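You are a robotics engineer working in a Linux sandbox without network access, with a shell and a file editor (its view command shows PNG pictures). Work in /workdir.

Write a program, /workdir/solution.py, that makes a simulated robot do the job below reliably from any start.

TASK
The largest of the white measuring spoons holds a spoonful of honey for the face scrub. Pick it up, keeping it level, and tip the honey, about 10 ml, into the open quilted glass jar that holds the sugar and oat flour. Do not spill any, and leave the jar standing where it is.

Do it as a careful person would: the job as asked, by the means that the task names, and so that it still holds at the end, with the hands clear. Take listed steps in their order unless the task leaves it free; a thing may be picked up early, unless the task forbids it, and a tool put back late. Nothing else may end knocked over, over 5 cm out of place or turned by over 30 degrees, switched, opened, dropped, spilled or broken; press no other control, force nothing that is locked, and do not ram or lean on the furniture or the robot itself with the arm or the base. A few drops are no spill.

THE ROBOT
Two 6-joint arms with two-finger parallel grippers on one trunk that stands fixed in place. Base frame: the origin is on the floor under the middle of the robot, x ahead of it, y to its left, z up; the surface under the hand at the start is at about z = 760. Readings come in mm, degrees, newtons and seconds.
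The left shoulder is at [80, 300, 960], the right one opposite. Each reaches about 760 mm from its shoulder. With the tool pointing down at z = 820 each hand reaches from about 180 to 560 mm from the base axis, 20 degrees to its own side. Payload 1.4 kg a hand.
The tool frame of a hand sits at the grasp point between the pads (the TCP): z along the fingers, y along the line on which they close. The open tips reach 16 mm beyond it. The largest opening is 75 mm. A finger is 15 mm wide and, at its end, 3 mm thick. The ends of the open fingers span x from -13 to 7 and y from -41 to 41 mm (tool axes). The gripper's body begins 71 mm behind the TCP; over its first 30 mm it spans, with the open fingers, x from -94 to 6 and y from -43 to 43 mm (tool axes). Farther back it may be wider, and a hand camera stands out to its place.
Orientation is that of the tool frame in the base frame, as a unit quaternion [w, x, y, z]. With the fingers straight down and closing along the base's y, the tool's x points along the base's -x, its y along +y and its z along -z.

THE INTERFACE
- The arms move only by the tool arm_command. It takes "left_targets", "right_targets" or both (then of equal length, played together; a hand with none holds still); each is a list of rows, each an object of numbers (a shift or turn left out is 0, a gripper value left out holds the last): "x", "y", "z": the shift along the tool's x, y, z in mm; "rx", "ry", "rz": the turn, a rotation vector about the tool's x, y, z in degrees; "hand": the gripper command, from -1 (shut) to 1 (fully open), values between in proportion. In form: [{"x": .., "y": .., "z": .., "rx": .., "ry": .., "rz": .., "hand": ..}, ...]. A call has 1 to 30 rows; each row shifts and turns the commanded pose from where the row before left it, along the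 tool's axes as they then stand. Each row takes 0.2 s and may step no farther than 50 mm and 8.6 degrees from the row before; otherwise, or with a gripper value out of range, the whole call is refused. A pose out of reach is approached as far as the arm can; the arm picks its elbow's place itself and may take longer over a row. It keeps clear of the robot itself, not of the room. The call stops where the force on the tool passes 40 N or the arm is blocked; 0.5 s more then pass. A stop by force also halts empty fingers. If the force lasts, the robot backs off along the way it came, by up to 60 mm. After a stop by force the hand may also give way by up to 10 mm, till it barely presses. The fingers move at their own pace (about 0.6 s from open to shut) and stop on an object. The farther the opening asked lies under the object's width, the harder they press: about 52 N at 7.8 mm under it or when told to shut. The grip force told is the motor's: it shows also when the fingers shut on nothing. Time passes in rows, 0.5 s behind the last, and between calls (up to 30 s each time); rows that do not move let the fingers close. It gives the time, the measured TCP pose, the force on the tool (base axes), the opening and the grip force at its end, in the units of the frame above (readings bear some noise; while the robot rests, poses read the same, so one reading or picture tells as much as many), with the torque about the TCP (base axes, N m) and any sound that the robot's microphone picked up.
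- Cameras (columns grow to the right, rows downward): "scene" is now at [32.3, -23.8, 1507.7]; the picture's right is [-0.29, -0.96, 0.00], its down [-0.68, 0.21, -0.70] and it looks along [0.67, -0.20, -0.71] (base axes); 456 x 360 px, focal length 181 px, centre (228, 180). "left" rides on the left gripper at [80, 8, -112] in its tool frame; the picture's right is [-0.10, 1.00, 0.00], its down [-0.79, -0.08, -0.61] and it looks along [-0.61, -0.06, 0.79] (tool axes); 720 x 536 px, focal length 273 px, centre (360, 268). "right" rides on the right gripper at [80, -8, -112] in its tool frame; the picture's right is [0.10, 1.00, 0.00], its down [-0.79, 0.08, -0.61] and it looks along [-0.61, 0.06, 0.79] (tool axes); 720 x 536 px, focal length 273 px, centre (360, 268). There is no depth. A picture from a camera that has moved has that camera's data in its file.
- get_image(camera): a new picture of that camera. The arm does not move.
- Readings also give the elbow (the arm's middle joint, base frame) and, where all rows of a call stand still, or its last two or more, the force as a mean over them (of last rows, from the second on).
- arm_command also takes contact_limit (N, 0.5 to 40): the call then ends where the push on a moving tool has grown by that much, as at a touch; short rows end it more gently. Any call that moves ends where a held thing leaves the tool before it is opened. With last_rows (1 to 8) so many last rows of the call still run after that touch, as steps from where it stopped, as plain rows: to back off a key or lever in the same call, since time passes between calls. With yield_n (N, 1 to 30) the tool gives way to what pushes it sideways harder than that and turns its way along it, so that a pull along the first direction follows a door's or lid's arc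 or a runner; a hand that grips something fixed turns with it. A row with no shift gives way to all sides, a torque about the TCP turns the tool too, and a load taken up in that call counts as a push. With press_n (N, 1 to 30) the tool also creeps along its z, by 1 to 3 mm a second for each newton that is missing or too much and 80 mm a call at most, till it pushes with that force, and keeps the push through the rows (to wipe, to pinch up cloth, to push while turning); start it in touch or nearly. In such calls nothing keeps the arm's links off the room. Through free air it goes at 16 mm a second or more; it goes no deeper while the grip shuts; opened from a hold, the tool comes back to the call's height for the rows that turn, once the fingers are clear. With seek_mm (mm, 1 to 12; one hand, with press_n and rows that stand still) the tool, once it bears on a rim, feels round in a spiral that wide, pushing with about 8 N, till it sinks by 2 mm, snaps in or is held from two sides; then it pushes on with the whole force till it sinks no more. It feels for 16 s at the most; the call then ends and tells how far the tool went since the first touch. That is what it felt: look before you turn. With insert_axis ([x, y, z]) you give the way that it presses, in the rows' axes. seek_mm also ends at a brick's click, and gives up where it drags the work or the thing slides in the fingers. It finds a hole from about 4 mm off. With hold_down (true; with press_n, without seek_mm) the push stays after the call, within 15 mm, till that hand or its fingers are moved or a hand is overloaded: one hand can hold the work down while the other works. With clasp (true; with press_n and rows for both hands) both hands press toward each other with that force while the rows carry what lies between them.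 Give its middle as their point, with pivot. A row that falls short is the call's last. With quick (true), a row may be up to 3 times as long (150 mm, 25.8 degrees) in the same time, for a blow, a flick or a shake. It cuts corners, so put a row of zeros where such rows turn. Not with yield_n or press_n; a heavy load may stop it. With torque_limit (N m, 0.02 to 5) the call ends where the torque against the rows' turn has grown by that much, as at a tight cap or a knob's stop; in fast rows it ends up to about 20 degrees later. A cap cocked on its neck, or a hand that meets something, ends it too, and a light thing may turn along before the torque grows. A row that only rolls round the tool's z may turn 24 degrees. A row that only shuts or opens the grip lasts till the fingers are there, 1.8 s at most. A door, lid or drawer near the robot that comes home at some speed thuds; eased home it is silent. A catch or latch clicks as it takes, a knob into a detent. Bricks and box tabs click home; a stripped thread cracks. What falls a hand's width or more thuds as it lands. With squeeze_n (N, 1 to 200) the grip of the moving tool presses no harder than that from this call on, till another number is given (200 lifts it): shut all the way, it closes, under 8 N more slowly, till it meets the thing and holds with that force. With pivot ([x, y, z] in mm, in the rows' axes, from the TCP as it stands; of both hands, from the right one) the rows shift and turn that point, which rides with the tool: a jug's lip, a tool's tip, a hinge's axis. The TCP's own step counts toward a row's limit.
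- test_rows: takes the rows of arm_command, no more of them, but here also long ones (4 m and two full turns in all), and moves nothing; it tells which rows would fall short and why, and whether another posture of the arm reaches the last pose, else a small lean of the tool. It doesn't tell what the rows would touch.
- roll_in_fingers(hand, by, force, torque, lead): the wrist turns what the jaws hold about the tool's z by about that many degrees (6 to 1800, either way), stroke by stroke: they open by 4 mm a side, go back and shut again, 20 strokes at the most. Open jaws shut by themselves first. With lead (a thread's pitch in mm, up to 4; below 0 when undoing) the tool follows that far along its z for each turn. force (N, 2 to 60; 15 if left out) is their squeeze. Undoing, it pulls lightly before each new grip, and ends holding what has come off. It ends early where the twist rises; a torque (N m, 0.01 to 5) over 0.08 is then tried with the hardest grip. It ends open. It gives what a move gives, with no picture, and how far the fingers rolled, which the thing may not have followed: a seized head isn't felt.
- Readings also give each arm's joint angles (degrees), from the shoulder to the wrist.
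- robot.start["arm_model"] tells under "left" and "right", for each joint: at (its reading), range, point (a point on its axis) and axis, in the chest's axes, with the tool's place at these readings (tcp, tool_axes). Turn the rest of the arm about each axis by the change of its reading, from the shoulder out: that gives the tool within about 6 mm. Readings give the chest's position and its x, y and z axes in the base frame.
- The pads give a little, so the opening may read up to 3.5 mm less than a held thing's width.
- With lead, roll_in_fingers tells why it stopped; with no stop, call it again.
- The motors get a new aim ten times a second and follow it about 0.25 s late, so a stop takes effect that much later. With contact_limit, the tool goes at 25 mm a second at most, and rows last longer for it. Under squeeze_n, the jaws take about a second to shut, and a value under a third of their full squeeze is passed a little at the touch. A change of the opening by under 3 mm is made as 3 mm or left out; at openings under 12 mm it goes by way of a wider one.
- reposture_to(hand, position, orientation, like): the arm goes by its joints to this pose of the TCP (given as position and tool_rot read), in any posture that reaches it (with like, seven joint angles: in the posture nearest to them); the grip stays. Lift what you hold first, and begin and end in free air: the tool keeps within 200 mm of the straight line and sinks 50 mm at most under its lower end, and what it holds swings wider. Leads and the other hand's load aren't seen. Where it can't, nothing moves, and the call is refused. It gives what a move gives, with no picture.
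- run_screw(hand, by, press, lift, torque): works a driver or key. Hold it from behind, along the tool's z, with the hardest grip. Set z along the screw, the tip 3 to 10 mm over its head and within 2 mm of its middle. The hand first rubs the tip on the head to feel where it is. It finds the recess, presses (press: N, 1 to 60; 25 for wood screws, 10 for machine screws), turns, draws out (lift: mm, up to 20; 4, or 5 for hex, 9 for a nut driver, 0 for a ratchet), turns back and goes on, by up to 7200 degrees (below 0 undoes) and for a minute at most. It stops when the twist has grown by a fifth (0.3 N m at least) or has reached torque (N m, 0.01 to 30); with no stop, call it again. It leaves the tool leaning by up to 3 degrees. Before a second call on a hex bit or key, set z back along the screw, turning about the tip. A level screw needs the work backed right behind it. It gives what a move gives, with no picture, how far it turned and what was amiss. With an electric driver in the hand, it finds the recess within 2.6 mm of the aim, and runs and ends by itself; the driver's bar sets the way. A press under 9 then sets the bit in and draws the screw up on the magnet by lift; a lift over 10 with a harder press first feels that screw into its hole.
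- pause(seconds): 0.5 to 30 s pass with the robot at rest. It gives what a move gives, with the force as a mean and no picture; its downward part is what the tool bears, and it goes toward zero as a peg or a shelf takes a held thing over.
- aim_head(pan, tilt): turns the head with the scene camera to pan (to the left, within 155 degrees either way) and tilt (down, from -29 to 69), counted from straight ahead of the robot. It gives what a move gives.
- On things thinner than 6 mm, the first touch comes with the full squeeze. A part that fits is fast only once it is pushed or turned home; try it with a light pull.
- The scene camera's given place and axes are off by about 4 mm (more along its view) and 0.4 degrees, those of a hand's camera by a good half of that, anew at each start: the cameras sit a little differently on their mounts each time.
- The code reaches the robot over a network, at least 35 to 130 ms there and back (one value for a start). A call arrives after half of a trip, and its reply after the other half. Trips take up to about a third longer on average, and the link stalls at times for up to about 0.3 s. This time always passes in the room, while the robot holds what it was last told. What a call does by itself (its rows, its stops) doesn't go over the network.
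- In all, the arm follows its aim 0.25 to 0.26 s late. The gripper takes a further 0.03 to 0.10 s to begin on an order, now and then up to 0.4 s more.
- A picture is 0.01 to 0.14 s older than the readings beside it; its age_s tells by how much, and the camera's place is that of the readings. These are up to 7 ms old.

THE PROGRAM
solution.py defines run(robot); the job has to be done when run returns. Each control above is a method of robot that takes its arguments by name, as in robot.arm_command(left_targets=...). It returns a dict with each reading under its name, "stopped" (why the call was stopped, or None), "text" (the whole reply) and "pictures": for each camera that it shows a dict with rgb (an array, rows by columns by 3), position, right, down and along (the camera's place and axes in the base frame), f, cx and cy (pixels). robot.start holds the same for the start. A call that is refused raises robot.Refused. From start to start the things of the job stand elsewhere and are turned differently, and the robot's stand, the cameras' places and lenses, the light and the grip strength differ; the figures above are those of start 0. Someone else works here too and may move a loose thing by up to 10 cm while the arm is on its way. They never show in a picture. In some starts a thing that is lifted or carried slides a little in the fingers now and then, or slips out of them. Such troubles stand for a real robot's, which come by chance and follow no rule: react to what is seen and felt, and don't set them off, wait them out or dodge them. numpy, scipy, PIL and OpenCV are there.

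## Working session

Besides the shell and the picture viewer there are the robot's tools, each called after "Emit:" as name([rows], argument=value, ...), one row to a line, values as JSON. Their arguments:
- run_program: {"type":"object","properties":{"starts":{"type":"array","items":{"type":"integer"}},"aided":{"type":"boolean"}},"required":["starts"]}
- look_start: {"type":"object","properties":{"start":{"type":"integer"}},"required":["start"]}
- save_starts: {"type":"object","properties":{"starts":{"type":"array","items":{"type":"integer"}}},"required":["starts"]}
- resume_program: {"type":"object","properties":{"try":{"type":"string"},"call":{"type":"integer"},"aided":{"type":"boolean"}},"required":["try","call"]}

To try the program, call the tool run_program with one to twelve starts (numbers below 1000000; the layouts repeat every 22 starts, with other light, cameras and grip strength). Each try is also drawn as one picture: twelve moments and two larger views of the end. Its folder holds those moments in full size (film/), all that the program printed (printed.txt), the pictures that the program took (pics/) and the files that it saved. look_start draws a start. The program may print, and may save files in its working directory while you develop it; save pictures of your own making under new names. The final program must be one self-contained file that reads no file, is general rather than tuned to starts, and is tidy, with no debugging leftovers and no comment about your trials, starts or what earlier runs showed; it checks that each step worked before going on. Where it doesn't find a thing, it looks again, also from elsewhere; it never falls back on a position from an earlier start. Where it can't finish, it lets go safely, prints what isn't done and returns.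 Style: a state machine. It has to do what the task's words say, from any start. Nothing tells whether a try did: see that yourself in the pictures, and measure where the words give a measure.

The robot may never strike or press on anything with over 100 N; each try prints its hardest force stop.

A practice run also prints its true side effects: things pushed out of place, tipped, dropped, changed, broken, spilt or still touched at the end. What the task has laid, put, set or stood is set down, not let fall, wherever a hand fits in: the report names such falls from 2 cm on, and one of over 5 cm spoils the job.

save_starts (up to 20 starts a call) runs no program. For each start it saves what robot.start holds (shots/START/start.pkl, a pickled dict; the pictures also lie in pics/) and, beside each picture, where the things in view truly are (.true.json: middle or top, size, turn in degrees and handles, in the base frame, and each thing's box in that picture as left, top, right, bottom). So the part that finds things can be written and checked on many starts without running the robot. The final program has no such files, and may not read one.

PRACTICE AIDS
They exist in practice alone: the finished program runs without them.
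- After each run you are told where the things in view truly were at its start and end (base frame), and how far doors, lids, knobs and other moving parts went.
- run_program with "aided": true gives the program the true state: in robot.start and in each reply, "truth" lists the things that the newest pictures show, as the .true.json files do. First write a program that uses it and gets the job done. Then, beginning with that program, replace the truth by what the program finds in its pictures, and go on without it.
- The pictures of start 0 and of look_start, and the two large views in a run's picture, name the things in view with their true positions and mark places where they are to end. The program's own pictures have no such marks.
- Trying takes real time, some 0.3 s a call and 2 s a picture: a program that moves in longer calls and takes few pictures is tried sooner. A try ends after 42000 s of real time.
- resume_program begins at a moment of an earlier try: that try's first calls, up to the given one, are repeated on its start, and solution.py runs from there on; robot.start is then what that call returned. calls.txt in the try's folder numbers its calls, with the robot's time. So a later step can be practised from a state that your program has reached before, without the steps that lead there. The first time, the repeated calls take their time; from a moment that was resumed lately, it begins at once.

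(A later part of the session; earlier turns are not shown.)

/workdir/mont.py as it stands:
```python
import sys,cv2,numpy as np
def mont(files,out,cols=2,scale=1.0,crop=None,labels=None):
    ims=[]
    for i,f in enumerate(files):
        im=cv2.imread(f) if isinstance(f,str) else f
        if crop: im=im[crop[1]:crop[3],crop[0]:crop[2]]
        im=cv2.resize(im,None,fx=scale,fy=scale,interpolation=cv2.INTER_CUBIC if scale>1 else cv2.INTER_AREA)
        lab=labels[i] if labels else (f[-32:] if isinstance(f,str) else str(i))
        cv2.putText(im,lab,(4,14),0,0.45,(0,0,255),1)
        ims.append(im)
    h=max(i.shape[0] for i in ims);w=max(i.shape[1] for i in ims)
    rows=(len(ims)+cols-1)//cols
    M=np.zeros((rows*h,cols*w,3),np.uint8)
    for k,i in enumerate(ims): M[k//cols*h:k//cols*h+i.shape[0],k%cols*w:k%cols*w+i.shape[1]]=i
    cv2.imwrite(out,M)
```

Emit:
run_program(starts=[0], aided=true)

```text
start 0: the program ran to its end; ended at 27 s after 30 calls; force stops 0; side effects: none; picture: runs/003_start0/film.png
truly, at the start (base frame, mm): large measuring spoon middle [451.0, -85.0, 769.0], turned -10.0 degrees; quilted glass jar middle [561.0, 1.0, 811.0], turned -90.0 degrees; vanilla cap middle [510.0, 295.0, 858.0], turned -78.0 degrees; vanilla extract bottle middle [510.0, 295.0, 811.0], turned -78.0 degrees; mixing spatula middle [520.0, -225.0, 762.0], turned -12.0 degrees; small measuring spoon middle [541.0, -349.0, 765.0], turned -2.0 degrees; medium measuring spoon middle [559.0, -300.0, 766.0], turned 7.0 degrees; metal screw band middle [535.0, 199.0, 768.0], turned -60.0 degrees; flat metal lid middle [535.0, 198.0, 761.0], turned -76.0 degrees; lavender oil bottle middle [585.0, 365.0, 800.0], turned -80.0 degrees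; honey bottle middle [566.0, 91.0, 788.0], turned -66.0 degrees; gift jar lid middle [505.0, 550.0, 811.0], turned -90.0 degrees; kitchen scale middle [525.0, -525.0, 769.0], turned -90.0 degrees; small gift jar middle [505.0, 550.0, 788.0], turned -90.0 degrees; kitchen scale tare button middle [439.0, -580.0, 779.0], slid to -0.0 (shut 0.0, open 2.0); brown sugar tub lid middle [735.0, 385.0, 832.0], turned -76.0 degrees
truly, at the end (base frame, mm): large measuring spoon middle [451.0, -85.0, 769.0], turned -10.0 degrees; quilted glass jar middle [561.0, 1.0, 811.0], turned -90.0 degrees; honey bottle middle [566.0, 91.0, 788.0], turned -66.0 degrees; mixing spatula middle [520.0, -225.0, 762.0], turned -12.0 degrees; metal screw band middle [535.0, 199.0, 768.0], turned -60.0 degrees; flat metal lid middle [535.0, 198.0, 761.0], turned -76.0 degrees; vanilla extract bottle middle [510.0, 295.0, 811.0], turned -78.0 degrees; medium measuring spoon middle [559.0, -300.0, 766.0], turned 7.0 degrees; small measuring spoon middle [541.0, -349.0, 765.0], turned -2.0 degrees; lid middle [585.0, 365.0, 834.0], turned -80.0 degrees; lavender oil bottle middle [585.0, 365.0, 800.0], turned -80.0 degrees; tea tree oil bottle middle [550.0, 435.0, 800.0], turned -105.0 degrees
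truly, parts that move: kitchen scale tare button slides from 0 (shut) to 2 (open) mm: -0 at the start, -0 to -0 on the way, -0 at the end; honey flip lid turns from 0 (shut) to 165 (open) degrees: 0 at the start, 0 to 0 on the way, 0 at the end
 74.9
left_gripper_force: 0.1
left_joint angles: [0.3, 26.6, 0.0, 93.2, 59.8, 90.4, -0.3]
left_elbow: [198.0, 299.1, 1195.8]
right_position: [397.2, -299.2, 943.9]
right_tool_rot: [-0.009, -0.002, 1.0, -0.002]
right_wrist_force: [-6.1, -0.4, -3.5]
right_moment: [-0.03, -0.04, 0.06]
right_finger_gap: 74.9
right_gripper_force: 0.1
right_joint angles: [0.2, 25.5, 0.0, 81.7, 73.8, 90.2, 0.0]
right_elbow: [194.1, -299.8, 1198.0]
right joints allow a turn about the tool's z of: [120.0, -120.0]
chest position: [0.2, 0.0, 960.1]
chest axes: [[1.0, 0.0, 0.0], [0.0, 1.0, 0.0], [0.0, 0.0, 1.0]]
head pan, tilt: [-16.9, 45.3]
right t 1.9 err [-2.6  0.8 -5.9] [-0.2  0.9  0.2] [0.2, 25.5, 0.0, 81.6, 73.8, 90.2, 0.0] [-0.6, -0.3, -2.2] None []
right t 2.7 err [-2.5  0.8 -5.8] [-0.2  0.9  0.2] [0.2, 25.5, 0.0, 81.6, 73.8, 90.2, 0.0] [-1.1, -0.2, -2.6] None []
right t 3.4 err [-2.5  0.8 -5.7] [-0.2  0.9  0.2] [0.2, 25.5, 0.0, 81.6, 73.8, 90.2, 0.0] [-0.8, -0.2, -2.3] None []
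taken dict_keys(['stopped', 'text', 'taken', 'truth', 'pictures'])
right t 5.8 err [-1.2 -0.1  1. ] [ 0.7 -0.1  0. ] [31.0, 34.8, 0.0, 65.6, 79.2, 89.4, 31.1] [-7.4, -4.3, -3.0] None []
right t 6.9 err [-33.   -0.7   0.4] [ -0.1 -20.2   0. ] [29.8, 42.5, 0.0, 54.1, 87.6, 87.8, 29.7] [-6.0, -3.0, -2.2] None []
right t 8.5 err [-3.5  0.   7.5] [  0.  -19.4   0.2] [30.0, 31.2, 0.0, 90.2, 41.7, 99.5, 38.4] [7.7, 3.8, -0.8] None []
right t 9.5 err [14.4  1.7 19.8] [  0.3 -20.4  -0.3] [29.1, 36.6, 0.0, 90.8, 34.5, 99.5, 37.9] [-0.2, -0.6, 2.3] None []
right t 10.7 err [ 6.9  0.3 37.2] [  0.  -20.6  -0.4] [24.9, 43.7, 0.0, 72.2, 45.3, 98.5, 33.9] [-9.1, -2.8, -0.3] None []
right t 11.9 err [ 7.7 -1.9  7.6] [ -0.2 -19.    0.1] [29.1, 35.4, 0.0, 90.5, 37.3, 99.3, 37.6] [7.5, 3.5, -0.2] None []
left t 14.9 err [-1.9  2.5 -3.2] [0.  0.7 0.4] [36.2, 20.5, 0.0, 99.4, 60.6, 89.7, -33.4] [-0.5, 0.5, -1.5] None []
right t 18.6 err [-13.7  -0.2   6.9] [  0.3 -19.7  -0.7] [31.1, 19.5, 0.0, 100.7, 42.7, 99.9, -49.6] [7.3, 4.0, 0.5] None []
right t 19.9 err [17.4 -0.3 19.6] [  0.1 -20.4  -0.4] [29.1, 32.2, 0.0, 103.7, 26.0, 99.8, -52.1] [-1.5, 0.1, 3.0] None []
right t 21.0 err [16.1 -1.9 17.7] [  0.7 -20.2  -0.1] [33.6, 35.3, 0.0, 97.6, 29.7, 100.4, -47.9] [-6.6, -4.4, 0.4] None []
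right t 24.4 err [ -7.   -0.8 -26.5] [  0.3 -19.9   0. ] [36.1, 10.5, 0.0, 117.6, 35.4, 101.3, 34.4] [2.7, 3.1, -0.6] None []
left t 26.0 err [-1.2  0.2 -1.6] [0.5 0.3 0.1] [33.6, 13.3, 0.0, 107.5, 48.3, 73.7, -54.7] [-0.1, -1.6, -0.7] None []
```

```bash
cd /workdir && ls runs/003_start0 runs/003_start0/pics runs/003_start0/film; head -c 1500 runs/003_start0/printed.txt; echo; grep -n "right t" runs/003_start0/printed.txt | head -2; cat runs/003_start0/calls.txt | head -12
```

```text
runs/003_start0:
calls.txt
film
film.png
log.pkl
pics
printed.txt
solution.py

runs/003_start0/film:
00_0s.png
01_6s.png
02_6s.png
03_12s.png
04_12s.png
05_19s.png
06_19s.png
07_24s.png
08_24s.png
09_27s.png
10_27s.png
11_27s.png

runs/003_start0/pics:
000_left.json
000_left.png
000_right.json
000_right.png
000_scene.json
000_scene.png
005_right.json
005_right.png
008_right.json
008_right.png
010_right.json
010_right.png
012_right.json
012_right.png
014_right.json
014_right.png
016_right.json
016_right.png
019_right.json
019_right.png
021_left.json
021_left.png
025_right.json
025_right.png
026_left.json
026_left.png
028_right.json
028_right.png
032_left.json
032_left.png
034_scene.json
034_scene.png
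['stopped', 'text', 'time_s', 'left_position', 'left_tool_rot', 'left_wrist_force', 'left_moment', 'left_finger_gap', 'left_gripper_force', 'left_joint angles', 'left_elbow', 'right_position', 'right_tool_rot', 'right_wrist_force', 'right_moment', 'right_finger_gap', 'right_gripper_force', 'right_joint angles', 'right_elbow', 'chest position', 'chest axes', 'head pan, tilt', 'truth', 'pictures', 'arm_model']
[{'name': 'large measuring spoon', 'centre': [451.0, -85.0, 769.0], 'size': [134.0, 46.0, 18.0], 'yaw': -10.0, 'tilt': 0, 'foot_top_z': [760.0, 778.0]}, {'name': 'quilted glass jar', 'centre': [561.0, 1.0, 811.0], 'size': [66.0, 66.0, 101.0], 'yaw': -90.0, 'tilt': 0, 'foot_top_z': [760.0, 861.0]}, {'name': 'vanilla cap', 'centre': [510.0, 295.0, 858.0], 'size': [24.0, 24.0, 15.0], 'yaw': -78.0, 'tilt': 0, 'foot_top_z': [850.0, 865.0]}, {'name': 'vanilla extract bottle', 'centre': [510.0, 295.0, 811.0], 'size': [46.0, 25.0, 102.0], 'yaw': -78.0, 'tilt': 0, 'foot_top_z': [760.0, 862.0]}, {'name': 'mixing spatula', 'centre': [520.0, -225.0, 762.0], 'size': [175.0, 21.0, 5.0], 'yaw': -12.0, 'tilt': 0, 'foot_top_z': [760.0, 765.0]}, {'name': 'small measuring spoon', 'centre': [541.0, -349.0, 765.0], 'size': [106.0, 27.0, 10.0], 'yaw': -2.0, 'tilt': 0, 'foot_top_z': [760.0, 770.0]}, {'name': 'medium measuring spoon', 'centre': [559.0, -300.0, 766.0], 'size': [116.0, 33.0, 12.0], 'yaw': 7.0, 'tilt': 0, 'foot_top_z': [760.0, 772.0]}, {'name': 'metal screw band', 'centre': [535.0,
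3:right t 1.2 err [-2.8  0.8 -6.1] [-0.2  1.   0.2] [0.2, 25.5, 0.0, 81.7, 73.8, 90.2, 0.0] [-6.1, -0.4, -3.5] None []
25:right t 1.9 err [-2.6  0.8 -5.9] [-0.2  0.9  0.2] [0.2, 25.5, 0.0, 81.6, 73.8, 90.2, 0.0] [-0.6, -0.3, -2.2] None []
1 1.2 s arm_command
2 1.9 s arm_command
3 2.7 s arm_command
4 3.4 s arm_command
5 3.5 s get_image
6 5.8 s arm_command
7 5.9 s get_image
8 6.9 s arm_command
9 6.9 s get_image
10 8.5 s arm_command
11 8.5 s get_image
12 9.5 s arm_command
```

View /workdir/runs/003_start0/film.png

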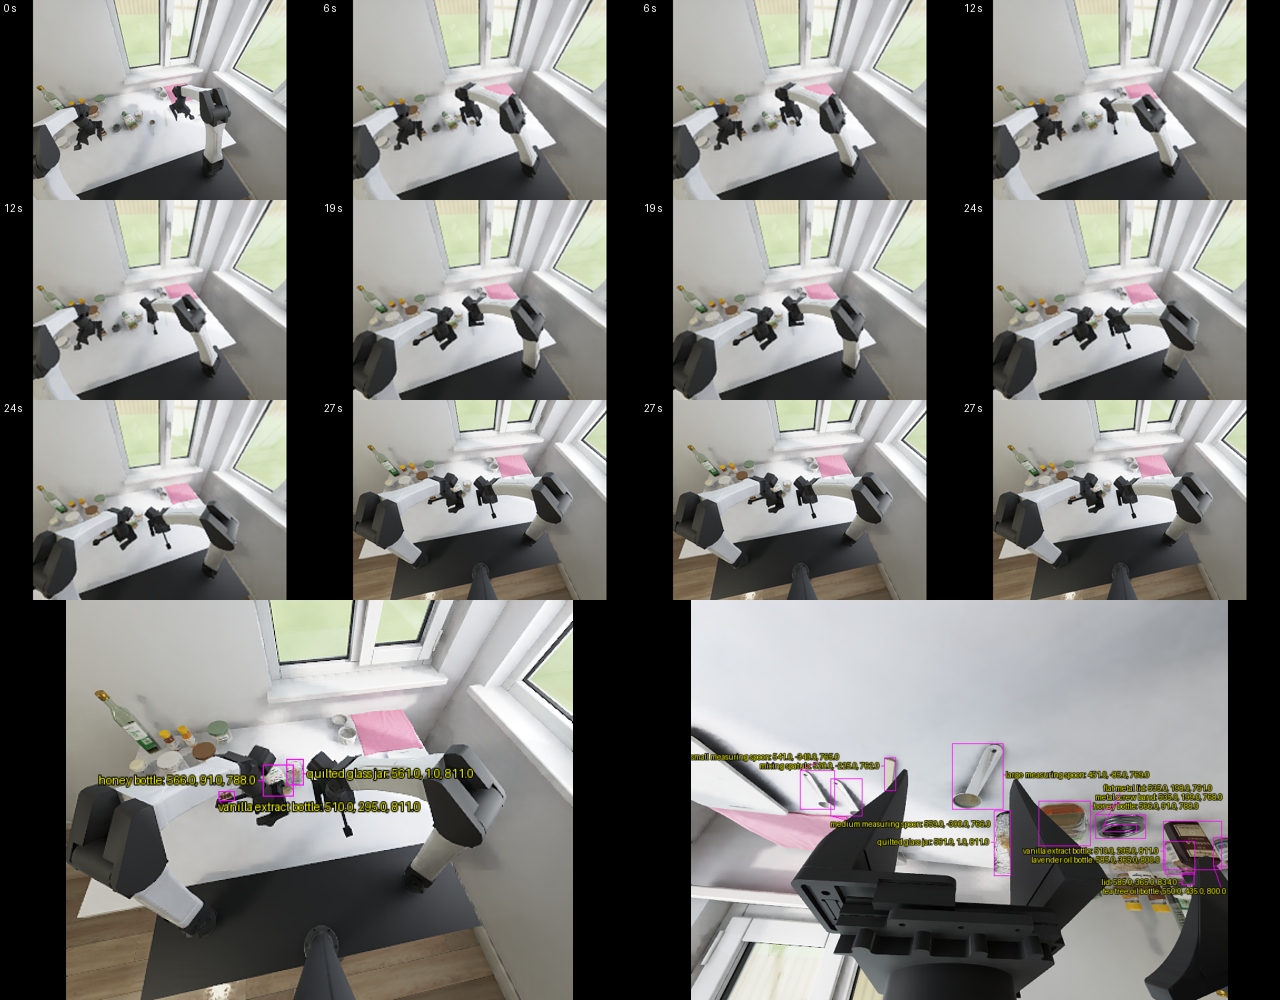

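```bash
cd /workdir && python3 -c "
from mont import *
p='runs/003_start0/pics/'
mont([p+f+'.png' for f in ['008_right','014_right','016_right','019_right','025_right','028_right']],'v/a.png',2)
"
```

```text
(no output)
```

View /workdir/v/a.png

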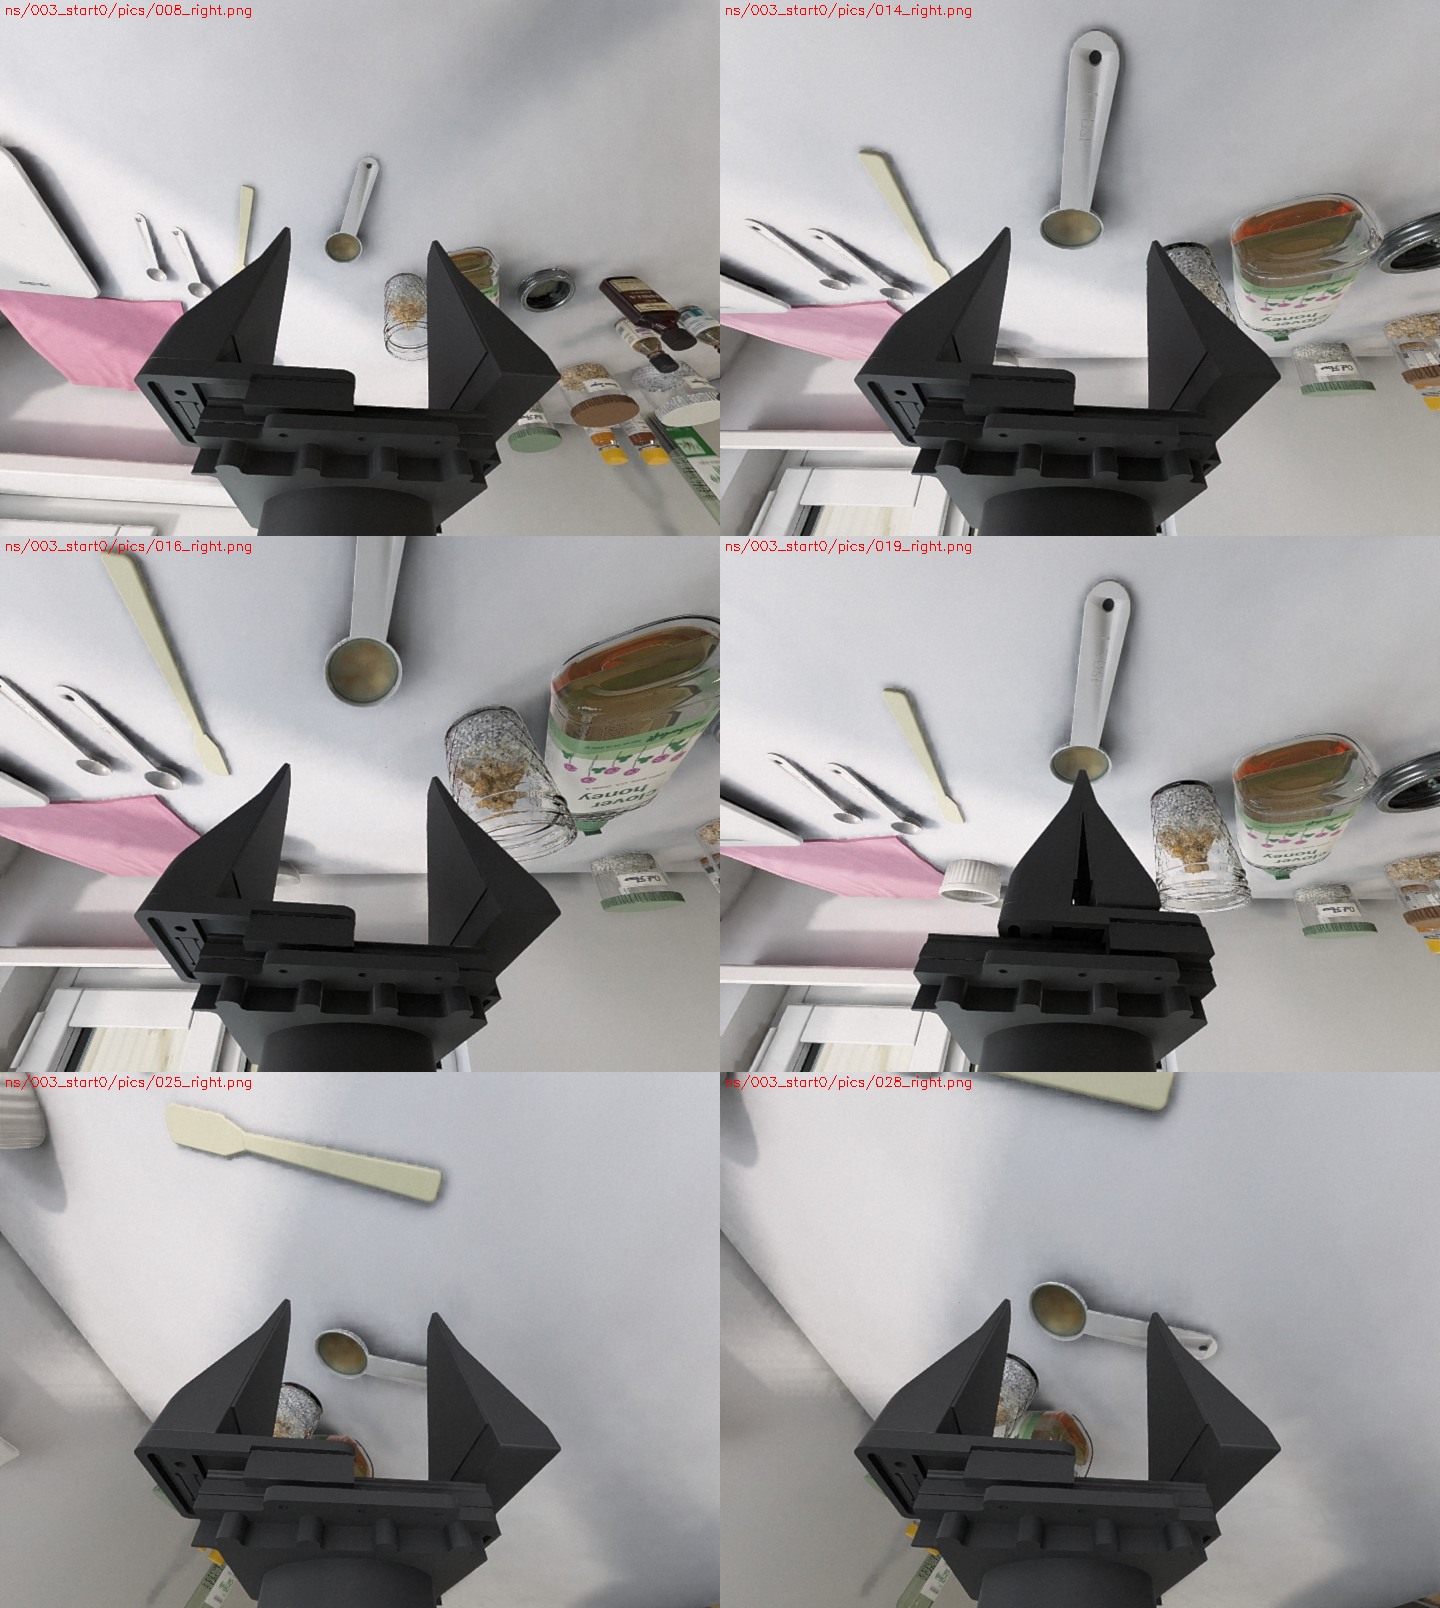

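```bash
cd /workdir && cat > geo.py <<'E'
import pickle,numpy as np
from scipy.spatial.transform import Rotation as Rot
for h in ('right','left'):
  out=[]
  for s in range(22):
    m=pickle.load(open(f'shots/{s}/start.pkl','rb'))['arm_model'][h]
    P=np.array(m['point']);A=np.array(m['axis']);q=np.array(m['at']);tcp=np.array(m['tcp']);R=np.array(m['tool_axes']).T
    q0=np.array([0,0,0,90,90,90,0.])
    P=np.vstack([P,tcp])
    for j in [0,1,3,4,5,6]:
        Q=Rot.from_rotvec(A[j]/np.linalg.norm(A[j])*np.radians(q0[j]-q[j])).as_matrix()
        P[j+1:]=(P[j+1:]-P[j])@Q.T+P[j];A[j+1:]=A[j+1:]@Q.T;R=Q@R
    out.append(np.vstack([P,A,R.T]))
  out=np.array(out);np.set_printoptions(suppress=True,precision=3)
  print(h);print(np.hstack([out.mean(0),out.std(0)]))
E
python3 geo.py; python3 -c "
import pickle
l=pickle.load(open('/workdir/runs/003_start0/log.pkl','rb'))
print(l[1]['truth'][:2]);print(l[1]['taken'])"
```

```text
right
[[  60.    -300.     -40.9      0.       0.       0.   ]
 [  80.    -299.995    0.       0.       0.023    0.   ]
 [  80.    -299.995    0.       0.       0.023    0.   ]
 [  79.999 -299.976  263.995    0.033    0.029    0.031]
 [ 325.003 -299.977  324.008    0.029    0.027    0.025]
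 [ 364.509 -300.     250.01     0.032    0.046    0.04 ]
 [ 325.003 -299.997  214.706    0.029    0.027    0.025]
 [ 281.    -299.996   83.71     0.042    0.031    0.039]
 [   0.       0.       1.       0.       0.       0.   ]
 [   0.       1.       0.       0.       0.       0.   ]
 [   0.       0.       0.       0.       0.       0.   ]
 [   0.       1.      -0.       0.       0.       0.   ]
 [   0.       1.      -0.       0.       0.       0.   ]
 [  -1.       0.      -0.       0.       0.       0.   ]
 [   0.       0.      -1.       0.       0.       0.   ]
 [  -1.       0.      -0.       0.       0.       0.   ]
 [   0.       1.       0.       0.       0.       0.   ]
 [   0.       0.      -1.       0.       0.       0.   ]]
left
[[ 60.    300.    -40.9     0.      0.      0.   ]
 [ 80.    299.993   0.      0.      0.024   0.   ]
 [ 80.    299.993   0.      0.      0.024   0.   ]
 [ 79.996 299.976 264.006   0.03    0.026   0.028]
 [324.988 299.966 324.004   0.028   0.029   0.031]
 [364.498 299.985 250.      0.025   0.024   0.033]
 [325.001 299.994 214.706   0.031   0.032   0.032]
 [280.986 299.989  83.693   0.024   0.032   0.03 ]
 [  0.      0.     -1.      0.      0.      0.   ]
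 [  0.      1.      0.      0.      0.      0.   ]
 [  0.      0.      0.      0.      0.      0.   ]
 [  0.      1.     -0.      0.      0.      0.   ]
 [  0.      1.     -0.      0.      0.      0.   ]
 [  1.     -0.      0.      0.      0.      0.   ]
 [ -0.      0.      1.      0.      0.      0.   ]
 [ -1.      0.     -0.      0.      0.      0.   ]
 [  0.      1.      0.      0.      0.      0.   ]
 [  0.     -0.     -1.      0.      0.      0.   ]]
[{'name': 'large measuring spoon', 'centre': [451.0, -85.0, 769.0], 'size': [134.0, 46.0, 18.0], 'yaw': -10.0, 'tilt': 0, 'foot_top_z': [760.0, 778.0]}, {'name': 'quilted glass jar', 'centre': [561.0, 1.0, 811.0], 'size': [66.0, 66.0, 101.0], 'yaw': -90.0, 'tilt': 0, 'foot_top_z': [760.0, 861.0]}]
```

```bash
cd /workdir && cat > kin.py <<'E'
import numpy as np
from scipy.spatial.transform import Rotation as Rot
UP=np.array([0.,0,1])
DOWN=np.diag([-1.,1,-1])
def quatR(q): return Rot.from_quat([q[1],q[2],q[3],q[0]]).as_matrix()
def turn(axis,deg): return Rot.from_rotvec(np.asarray(axis,float)*np.radians(deg)).as_matrix()
def Rz(a): return turn([0,0,1],a)
def Ry(a): return turn([0,1,0],a)
def Rx(a): return turn([1,0,0],a)
SIDE={'left':1.,'right':-1.}
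L1,L2,BEND=264.,np.hypot(245,60),np.degrees(np.arctan2(60,245))
def ik(h,p,R):
    """vectorised; returns q (...,6) in right-arm sign convention, reach (distance shoulder-j4)"""
    x,z=R[...,:,0],R[...,:,2]
    W=p-166.3*z-44*x-np.array([60,300*SIDE[h],960])
    a=np.arctan2(W[...,1],W[...,0])
    er=np.stack([np.cos(a),np.sin(a),0*a],-1);et=np.stack([-np.sin(a),np.cos(a),0*a],-1)
    zr,zt=(z*er).sum(-1),(z*et).sum(-1)
    pit=np.arctan2(zr,z[...,2])%(2*np.pi)
    r=np.hypot(W[...,0],W[...,1])-20-74*np.sin(pit);hh=W[...,2]-74*np.cos(pit)
    D=np.hypot(r,hh)
    e=np.arccos(np.clip((D*D-L1*L1-L2*L2)/(2*L1*L2),-1,1))
    q2=np.arctan2(r,hh)-np.arctan2(L2*np.sin(e),L1+L2*np.cos(e))
    q3=e+np.radians(BEND)
    q4=pit-q2-q3
    q5=np.pi/2-np.arcsin(np.clip(zt,-1,1))
    x0=er*np.cos(pit)[...,None]-UP*np.sin(pit)[...,None]
    q6=np.arctan2((x*np.cross(z,x0)).sum(-1),(x*x0).sum(-1))
    return np.degrees(np.stack([a,q2,q3,q4,q5,q6],-1)),D
def fk(h,q):
    R=Rz(q[0]);p=np.array([60,300*SIDE[h],960])+R@[20,0,0]
    R=R@Ry(q[1]);p=p+R@[0,0,264]
    R=R@Ry(q[2]-90);p=p+R@[245,0,60]
    R=R@Ry(q[3]-90);p=p+R@[0,0,-74]
    R=R@Rx(90-q[4])@Rz(-q[5]);p=p+R@[-44,0,-166.3]
    return p,R@DOWN
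def joints(h,r):
    q=np.delete(np.array(r[h+'_joint angles']),2)
    if h=='left': q=q*[-1,1,1,1,-1,-1]+[0,0,0,0,180,0]
    return q
E
cat > reach.py <<'E'
from kin import *
import json,pickle
d=pickle.load(open('shots/3/start.pkl','rb'))
for h in SIDE:
    print(joints(h,d),ik(h,np.array(d[h+'_position']),quatR(d[h+'_tool_rot']))[0].round(1),fk(h,joints(h,d))[0],d[h+'_position'])
def truth(s):
    T={}
    for c in ('scene','left','right'):
        for t in json.load(open(f'shots/{s}/pics/000_{c}.true.json'))['things']: T[t['name']]=t
    return T
for s in range(22):
    T=truth(s);sp=T['large measuring spoon'];c=np.array(sp['centre']);u=Rz(sp['yaw'])[:,0]
    res=[]
    for roll in (0,10,20,30):
      best=None
      for h in SIDE:
        for sg in ((1,) if roll==0 else (1,-1)):
         for flip in (0,180):
          for off in (5,-20,-45):
            for th in range(-70,71,5):
                R=turn(u,sg*roll)@Rz(sp['yaw']+flip)@Ry(-th)@DOWN
                p=c+u*off+[0,0,9]
                q,D=ik(h,p,R)
                cam=p+R@[80,0,-112]
                if abs(q[3])>86 or abs(q[5])>116 or abs(q[4]-90)>86 or cam[2]<795: continue
                if best is None or D<best[0]: best=(round(float(D)),h[0],flip,off,th,round(float(q[5])))
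      res.append(best)
    print(s,sp['yaw'],res)
E
python3 reach.py
```

```text
[ 0.2 26.7 93.2 59.9 90.3  0.2] [ 0.3 26.7 93.2 59.9 90.3  0.3] [397.75896361 300.46184739 885.28370688] [397.4, 300.9, 885.1]
[-0.3 26.8 93.3 59.8 90.3 -0.3] [-0.2 26.8 93.3 59.8 90.3 -0.3] [ 397.49408764 -302.86826619  884.30866917] [397.4, -302.4, 884.4]
0 -10.0 [(296, 'r', 0, -45, 45, 42), (268, 'r', 0, -45, 45, 44), (243, 'r', 0, -45, 45, 46), (221, 'r', 0, -45, 45, 50)]
1 -133.0 [(494, 'r', 180, 5, 45, -29), (474, 'r', 180, 5, 45, -33), (455, 'r', 180, 5, 45, -37), (439, 'r', 180, 5, 45, -42)]
2 3.0 [(305, 'r', 0, -45, 45, 14), (295, 'r', 0, -45, 45, 18), (286, 'r', 0, -45, 45, 23), (280, 'r', 0, -45, 45, 28)]
3 -155.0 [(456, 'r', 180, 5, 45, -3), (454, 'r', 180, 5, 45, -8), (453, 'r', 180, 5, 45, -13), (453, 'r', 180, 5, 45, -19)]
4 126.0 [(579, 'l', 180, 5, 45, 20), (565, 'l', 180, 5, 45, 24), (547, 'r', 180, 5, 45, 79), (513, 'r', 180, 5, 40, 79)]
5 99.0 [(594, 'r', 0, 5, 35, -89), (553, 'r', 0, 5, 30, -87), (511, 'r', 0, -45, 15, -88), (471, 'r', 0, -45, 15, -88)]
6 137.0 [(504, 'l', 180, 5, 45, 13), (495, 'l', 180, 5, 45, 18), (486, 'l', 180, 5, 45, 23), (479, 'l', 180, 5, 45, 29)]
7 -39.0 [(404, 'r', 180, -20, -70, -113), (377, 'r', 0, -45, 45, 68), (342, 'r', 0, -45, 45, 69), (311, 'r', 0, -45, 45, 70)]
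8 -148.0 [(475, 'r', 180, 5, 45, -9), (469, 'r', 180, 5, 45, -14), (463, 'r', 180, 5, 45, -19), (458, 'r', 180, 5, 45, -25)]
9 -6.0 [(315, 'r', 0, -45, 45, 32), (293, 'r', 0, -45, 45, 35), (272, 'r', 0, -45, 45, 38), (255, 'r', 0, -45, 45, 43)]
10 -144.0 [(470, 'r', 180, 5, 45, -23), (454, 'r', 180, 5, 45, -28), (438, 'r', 180, 5, 45, -32), (425, 'r', 180, 5, 45, -38)]
11 -87.0 [(581, 'r', 180, -45, 45, -81), (542, 'r', 180, -45, 45, -80), (503, 'r', 180, 5, 35, -84), (465, 'r', 180, 5, 30, -83)]
12 154.0 [(510, 'r', 180, 5, 45, 44), (482, 'r', 180, 5, 45, 47), (456, 'r', 180, 5, 45, 50), (432, 'r', 180, 5, 45, 53)]
13 -174.0 [(481, 'r', 180, 5, 45, 5), (477, 'r', 180, 5, 45, 10), (474, 'r', 180, 5, 45, 16), (473, 'r', 180, 5, 45, 22)]
14 18.0 [(282, 'r', 0, -45, 45, 4), (279, 'r', 0, -45, 45, 8), (278, 'r', 0, -45, 45, 13), (279, 'r', 0, -45, 45, 18)]
15 29.0 [(455, 'r', 0, -45, 45, -15), (444, 'r', 0, -45, 45, -20), (434, 'r', 0, -45, 45, -25), (425, 'r', 0, -45, 45, -31)]
16 -163.0 [(546, 'r', 180, 5, 45, -1), (546, 'r', 180, 5, 45, -7), (545, 'r', 180, 5, 45, -13), (545, 'r', 180, 5, 45, -19)]
17 19.0 [(391, 'r', 0, -45, 45, 1), (391, 'r', 0, -45, 45, 6), (391, 'r', 0, -45, 45, 11), (393, 'r', 0, -45, 45, 17)]
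18 12.0 [(398, 'r', 0, -45, 45, 4), (395, 'r', 0, -45, 45, 9), (394, 'r', 0, -45, 45, 14), (393, 'r', 0, -45, 45, 19)]
19 -3.0 [(296, 'r', 0, -45, 45, 21), (280, 'r', 0, -45, 45, 25), (267, 'r', 0, -45, 45, 29), (256, 'r', 0, -45, 45, 34)]
20 -122.0 [(507, 'r', 180, 5, 45, -32), (485, 'r', 180, 5, 45, -36), (464, 'r', 180, 5, 45, -40), (446, 'r', 180, 5, 45, -45)]
21 -41.0 [(376, 'l', 0, -45, 45, -4), (349, 'r', 0, -20, 45, 75), (312, 'r', 0, -45, 45, 80), (276, 'r', 0, -45, 40, 78)]
```

```bash
cd /workdir && cat > dev.py <<'E'
import pickle
def okq(q,D): return (D<514)&(np.abs(q[...,3])<86)&(np.abs(q[...,4]-90)<86)&(np.abs(q[...,5])<116)
class Arm:
    def __init__(s,robot,h,log):
        s.robot,s.h,s.log=robot,h,log; s.r=robot.start
        s.p,s.R=s.pose()
    def pose(s): return np.array(s.r[s.h+'_position']),quatR(s.r[s.h+'_tool_rot'])
    def play(s,poses,hand=None,say=True,**kw):
        for k in range(0,len(poses),30):
            rows=[]
            for p,R in poses[k:k+30]:
                d=s.R.T@(p-s.p);w=np.degrees(Rot.from_matrix(s.R.T@R).as_rotvec())
                row=dict(zip(('x','y','z','rx','ry','rz'),map(float,[*d,*w])))
                if hand is not None: row['hand']=float(hand)
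                rows.append(row);s.p,s.R=np.array(p,float),R
            s.r=s.robot.arm_command(**{s.h+'_targets':rows},**kw)
            if s.r['stopped']: break
        pm,Rm=s.pose();r=s.r;h=s.h
        if say: print(h,'t',r['time_s'],'p',pm,'err',(pm-s.p).round(1),np.degrees(Rot.from_matrix(Rm@s.R.T).as_rotvec()).round(1),'q',joints(h,r).round(0),'F',r[h+'_wrist_force'],'gap',r[h+'_finger_gap'],r[h+'_gripper_force'],r['stopped'] or '')
        s.log.append(dict(kind='move',h=h,cmd=(s.p,s.R),r=r))
        return r
    def line(s,p,R=None,step=25,ang=6,**kw):
        p=np.array(p,float);R=s.R if R is None else R
        rv=Rot.from_matrix(s.R.T@R).as_rotvec()
        n=int(max(1,np.ceil(np.linalg.norm(p-s.p)/step),np.ceil(np.degrees(np.linalg.norm(rv))/ang)))
        return s.play([(s.p+(p-s.p)*t,s.R@Rot.from_rotvec(rv*t).as_matrix()) for t in np.arange(1,n+1)/n],**kw)
    def swing(s,p,R,**kw):
        q1,D=ik(s.h,np.array(p,float),R)
        if not okq(q1,D): print('unreachable',np.round(p),q1.round(0),D);return None
        q0=ik(s.h,s.p,s.R)[0];n=1
        while True:
            P=[(s.p,s.R)]+[fk(s.h,q0+(q1-q0)*t) for t in np.arange(1,n+1)/n]
            if all(np.linalg.norm(a[0]-b[0])<35 and Rot.from_matrix(a[1].T@b[1]).magnitude()<np.radians(8) for a,b in zip(P,P[1:])): break
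            n+=1
        return s.play(P[1:],**kw)
    def pic(s,tag='',cam=None):
        cam=cam or s.h
        r=s.robot.get_image(camera=cam)
        s.log.append(dict(kind='pic',tag=tag,cam=cam,pic=r['pictures'][cam],truth=r.get('truth'),r=s.r))
        return r
def thing(r,name):
    for t in r.get('truth') or []:
        if t['name']==name: return t
CAM={'right':np.array([80,-8,-112.]),'left':np.array([80,8,-112.])}
def view_pose(h,target,yaw,lean,dist,off=20,side=0):
    """tool pose whose camera sees target at dist, 'off' degrees from tool z"""
    R=Rz(yaw)@Ry(-lean)@Rx(side)@DOWN
    d=R@np.array([-np.sin(np.radians(off)),0,np.cos(np.radians(off))])
    return np.array(target)-d*dist-R@CAM[h],R
E
cat > exp.py <<'E'
def run(robot):
    log=[];A=Arm(robot,'right',log)
    sp=thing(robot.start,'large measuring spoon');jar=thing(robot.start,'quilted glass jar')
    c=np.array(sp['centre']);j=np.array(jar['centre'])
    rng=np.random.default_rng(1)
    A.pic('start')
    A.swing([400,-280,950],Ry(-10)@DOWN)
    V=[]
    while len(V)<22:
        tgt=c+(j-c)*rng.uniform(0,1)
        p,R=view_pose('right',tgt,rng.uniform(-90,130),rng.uniform(-20,45),rng.uniform(230,380),rng.uniform(-5,25),rng.uniform(-35,35))
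        q,D=ik('right',p,R)
        if okq(q,D) and p[2]>920 and (p+R@CAM['right'])[2]>940 and p[1]<80 and (p+R@CAM['right'])[1]<120: V.append((q[5],p,R))
    for _,p,R in sorted(V,key=lambda v:v[0]):
        A.swing(p,R,say=False);A.pic('view')
    A.swing([400,-100,950],Ry(-10)@DOWN)
    if c[0]<460:
        for yaw,lean,p in [(-10,0,c+[0,0,50]),(-10,-15,c+[50,-9,45]),(-10,0,c+[0,-40,100]),(80,-25,c+[0,25,45]),(80,0,c+[0,-10,45]),(80,0,c+[0,-60,45]),(80,35,c+[0,-10,45])]:
            A.swing(p,Rz(yaw)@Ry(-lean)@DOWN);A.pic('close')
    pickle.dump(log,open('log.pkl','wb'))
E
cat kin.py dev.py exp.py > solution.py
```

```text
(no output)
```

Emit:
run_program(starts=[0], aided=true)

```text
start 0: the program ran to its end; ended at 50 s after 59 calls; force stops 0; side effects: none; picture: runs/004_start0/film.png
truly, at the start (base frame, mm): large measuring spoon middle [451.0, -85.0, 769.0], turned -10.0 degrees; quilted glass jar middle [561.0, 1.0, 811.0], turned -90.0 degrees; vanilla cap middle [510.0, 295.0, 858.0], turned -78.0 degrees; vanilla extract bottle middle [510.0, 295.0, 811.0], turned -78.0 degrees; mixing spatula middle [520.0, -225.0, 762.0], turned -12.0 degrees; small measuring spoon middle [541.0, -349.0, 765.0], turned -2.0 degrees; medium measuring spoon middle [559.0, -300.0, 766.0], turned 7.0 degrees; metal screw band middle [535.0, 199.0, 768.0], turned -60.0 degrees; flat metal lid middle [535.0, 198.0, 761.0], turned -76.0 degrees; lavender oil bottle middle [585.0, 365.0, 800.0], turned -80.0 degrees; honey bottle middle [566.0, 91.0, 788.0], turned -66.0 degrees; gift jar lid middle [505.0, 550.0, 811.0], turned -90.0 degrees; kitchen scale middle [525.0, -525.0, 769.0], turned -90.0 degrees; small gift jar middle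 [505.0, 550.0, 788.0], turned -90.0 degrees; kitchen scale tare button middle [439.0, -580.0, 779.0], slid to -0.0 (shut 0.0, open 2.0); brown sugar tub lid middle [735.0, 385.0, 832.0], turned -76.0 degrees
truly, at the end (base frame, mm): large measuring spoon middle [451.0, -85.0, 769.0], turned -10.0 degrees; quilted glass jar middle [561.0, 1.0, 811.0], turned -90.0 degrees; vanilla cap middle [510.0, 295.0, 858.0], turned -78.0 degrees; vanilla extract bottle middle [510.0, 295.0, 811.0], turned -78.0 degrees; mixing spatula middle [520.0, -225.0, 762.0], turned -12.0 degrees; lid middle [585.0, 365.0, 834.0], turned -80.0 degrees; metal screw band middle [535.0, 199.0, 768.0], turned -60.0 degrees; honey bottle middle [566.0, 91.0, 788.0], turned -66.0 degrees; lid middle [550.0, 435.0, 834.0], turned -105.0 degrees; flat metal lid middle [535.0, 198.0, 761.0], turned -76.0 degrees; lavender oil bottle middle [585.0, 365.0, 800.0], turned -80.0 degrees; tea tree oil bottle middle [550.0, 435.0, 800.0], turned -105.0 degrees; medium measuring spoon middle [559.0, -300.0, 766.0], turned 7.0 degrees; small measuring spoon middle [541.0, -349.0, 765.0], turned -2.0 degrees; gift jar lid middle [505.0, 550.0, 811.0], turned -90.0 degrees; small gift jar middle [505.0, 550.0, 788.0], turned -90.0 degrees
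truly, parts that move: kitchen scale tare button slides from 0 (shut) to 2 (open) mm: -0 at the start, -0 to -0 on the way, -0 at the end; honey flip lid turns from 0 (shut) to 165 (open) degrees: 0 at the start, 0 to 0 on the way, 0 at the end
right t 1.0 p [ 398.7 -280.6  946.6] err [-1.3 -0.6 -3.4] [ 0.2  0.6 -0.1] q [ 3. 16. 93. 62. 90.  3.] F [4.2, -1.6, 0.3] gap 74.9 0.1 
right t 40.8 p [398.5 -99.2 952.1] err [-1.5  0.8  2.1] [ 0.  -0.7 -0.2] q [30. 27. 76. 67. 95. 30.] F [-0.2, 0.7, -1.2] gap 74.9 0.1 
right t 42.5 p [448.7 -82.7 822.8] err [-2.3  2.3  3.8] [-0.  -0.6  0.4] q [26. 53. 63. 63. 90. 36.] F [-10.0, -4.5, 0.7] gap 74.9 0.1 
unreachable [501. -94. 814.] [20. 82. 14. 97. 83. 29.] 560.7530023310441
right t 43.6 p [ 450.9 -125.1  864.5] err [-0.1 -0.1 -4.5] [-0.4  0.2 -0.2] q [21. 48. 63. 69. 90. 31.] F [8.4, 3.3, -0.5] gap 74.9 0.0 
unreachable [451. -60. 814.] [ 40.  84.  14. 102. 106. -37.] 546.0521077295733
right t 46.7 p [453.3 -94.3 819.6] err [2.3 0.7 5.6] [ 0.5 -0.8 -0.6] q [ 32.  51.  68.  60.  90. -48.] F [1.9, 0.9, 1.2] gap 74.9 0.0 
right t 47.9 p [ 450.4 -143.7  808.3] err [-0.6  1.3 -5.7] [-0.3  0.4 -0.1] q [ 27.  47.  78.  55.  90. -53.] F [6.7, 4.4, -1.9] gap 74.9 0.1 
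right t 49.5 p [448.8 -95.2 808.9] err [-2.2 -0.2 -5.1] [-0.4  0.3 -0. ] q [ 21.  35. 102.  24.  61. -54.] F [5.8, 3.7, -1.9] gap 74.9 0.1
```

```bash
cd /workdir && cat > util.py <<'E'
import pickle,glob,cv2,numpy as np
from kin import *
from mont import mont
np.set_printoptions(suppress=True,precision=2,linewidth=170)
def load(n):
    return pickle.load(open(glob.glob(f'/workdir/runs/{n:03d}_*/log.pkl')[0],'rb'))
def pics(n,tag=None): return [e for e in load(n) if e['kind']=='pic' and (tag is None or e['tag']==tag)]
def camR(p):
    U,_,V=np.linalg.svd(np.stack([p['right'],p['down'],p['along']],1));return U@V
def proj(p,X,R=None,c=None):
    R=camR(p) if R is None else R;c=p['position'] if c is None else c
    Y=(np.asarray(X,float)-c)@R
    return Y[...,:2]/Y[...,2:]*p['f']+[p['cx']-.5,p['cy']-.5]
def bgr(p): return np.ascontiguousarray(p['rgb'][...,::-1])
def crop(im,uv,r,size):
    s=size/(2*r)
    M=np.array([[s,0,size/2-s*uv[0]],[0,s,size/2-s*uv[1]]])
    return cv2.warpAffine(im,M,(size,size),flags=cv2.INTER_CUBIC)
E
python3 -c "
from util import *
P=pics(4,'close')
ims=[crop(bgr(e['pic']),proj(e['pic'],[451,-85,769]),150,600) for e in P]
P=pics(4,'view')
e=min(P,key=lambda e:np.linalg.norm(e['pic']['position']-[561,1,861]))
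ims.append(crop(bgr(e['pic']),proj(e['pic'],[561,1,821]),100,600))
mont(ims,'v/a.png',3)
"
```

```text
(no output)
```

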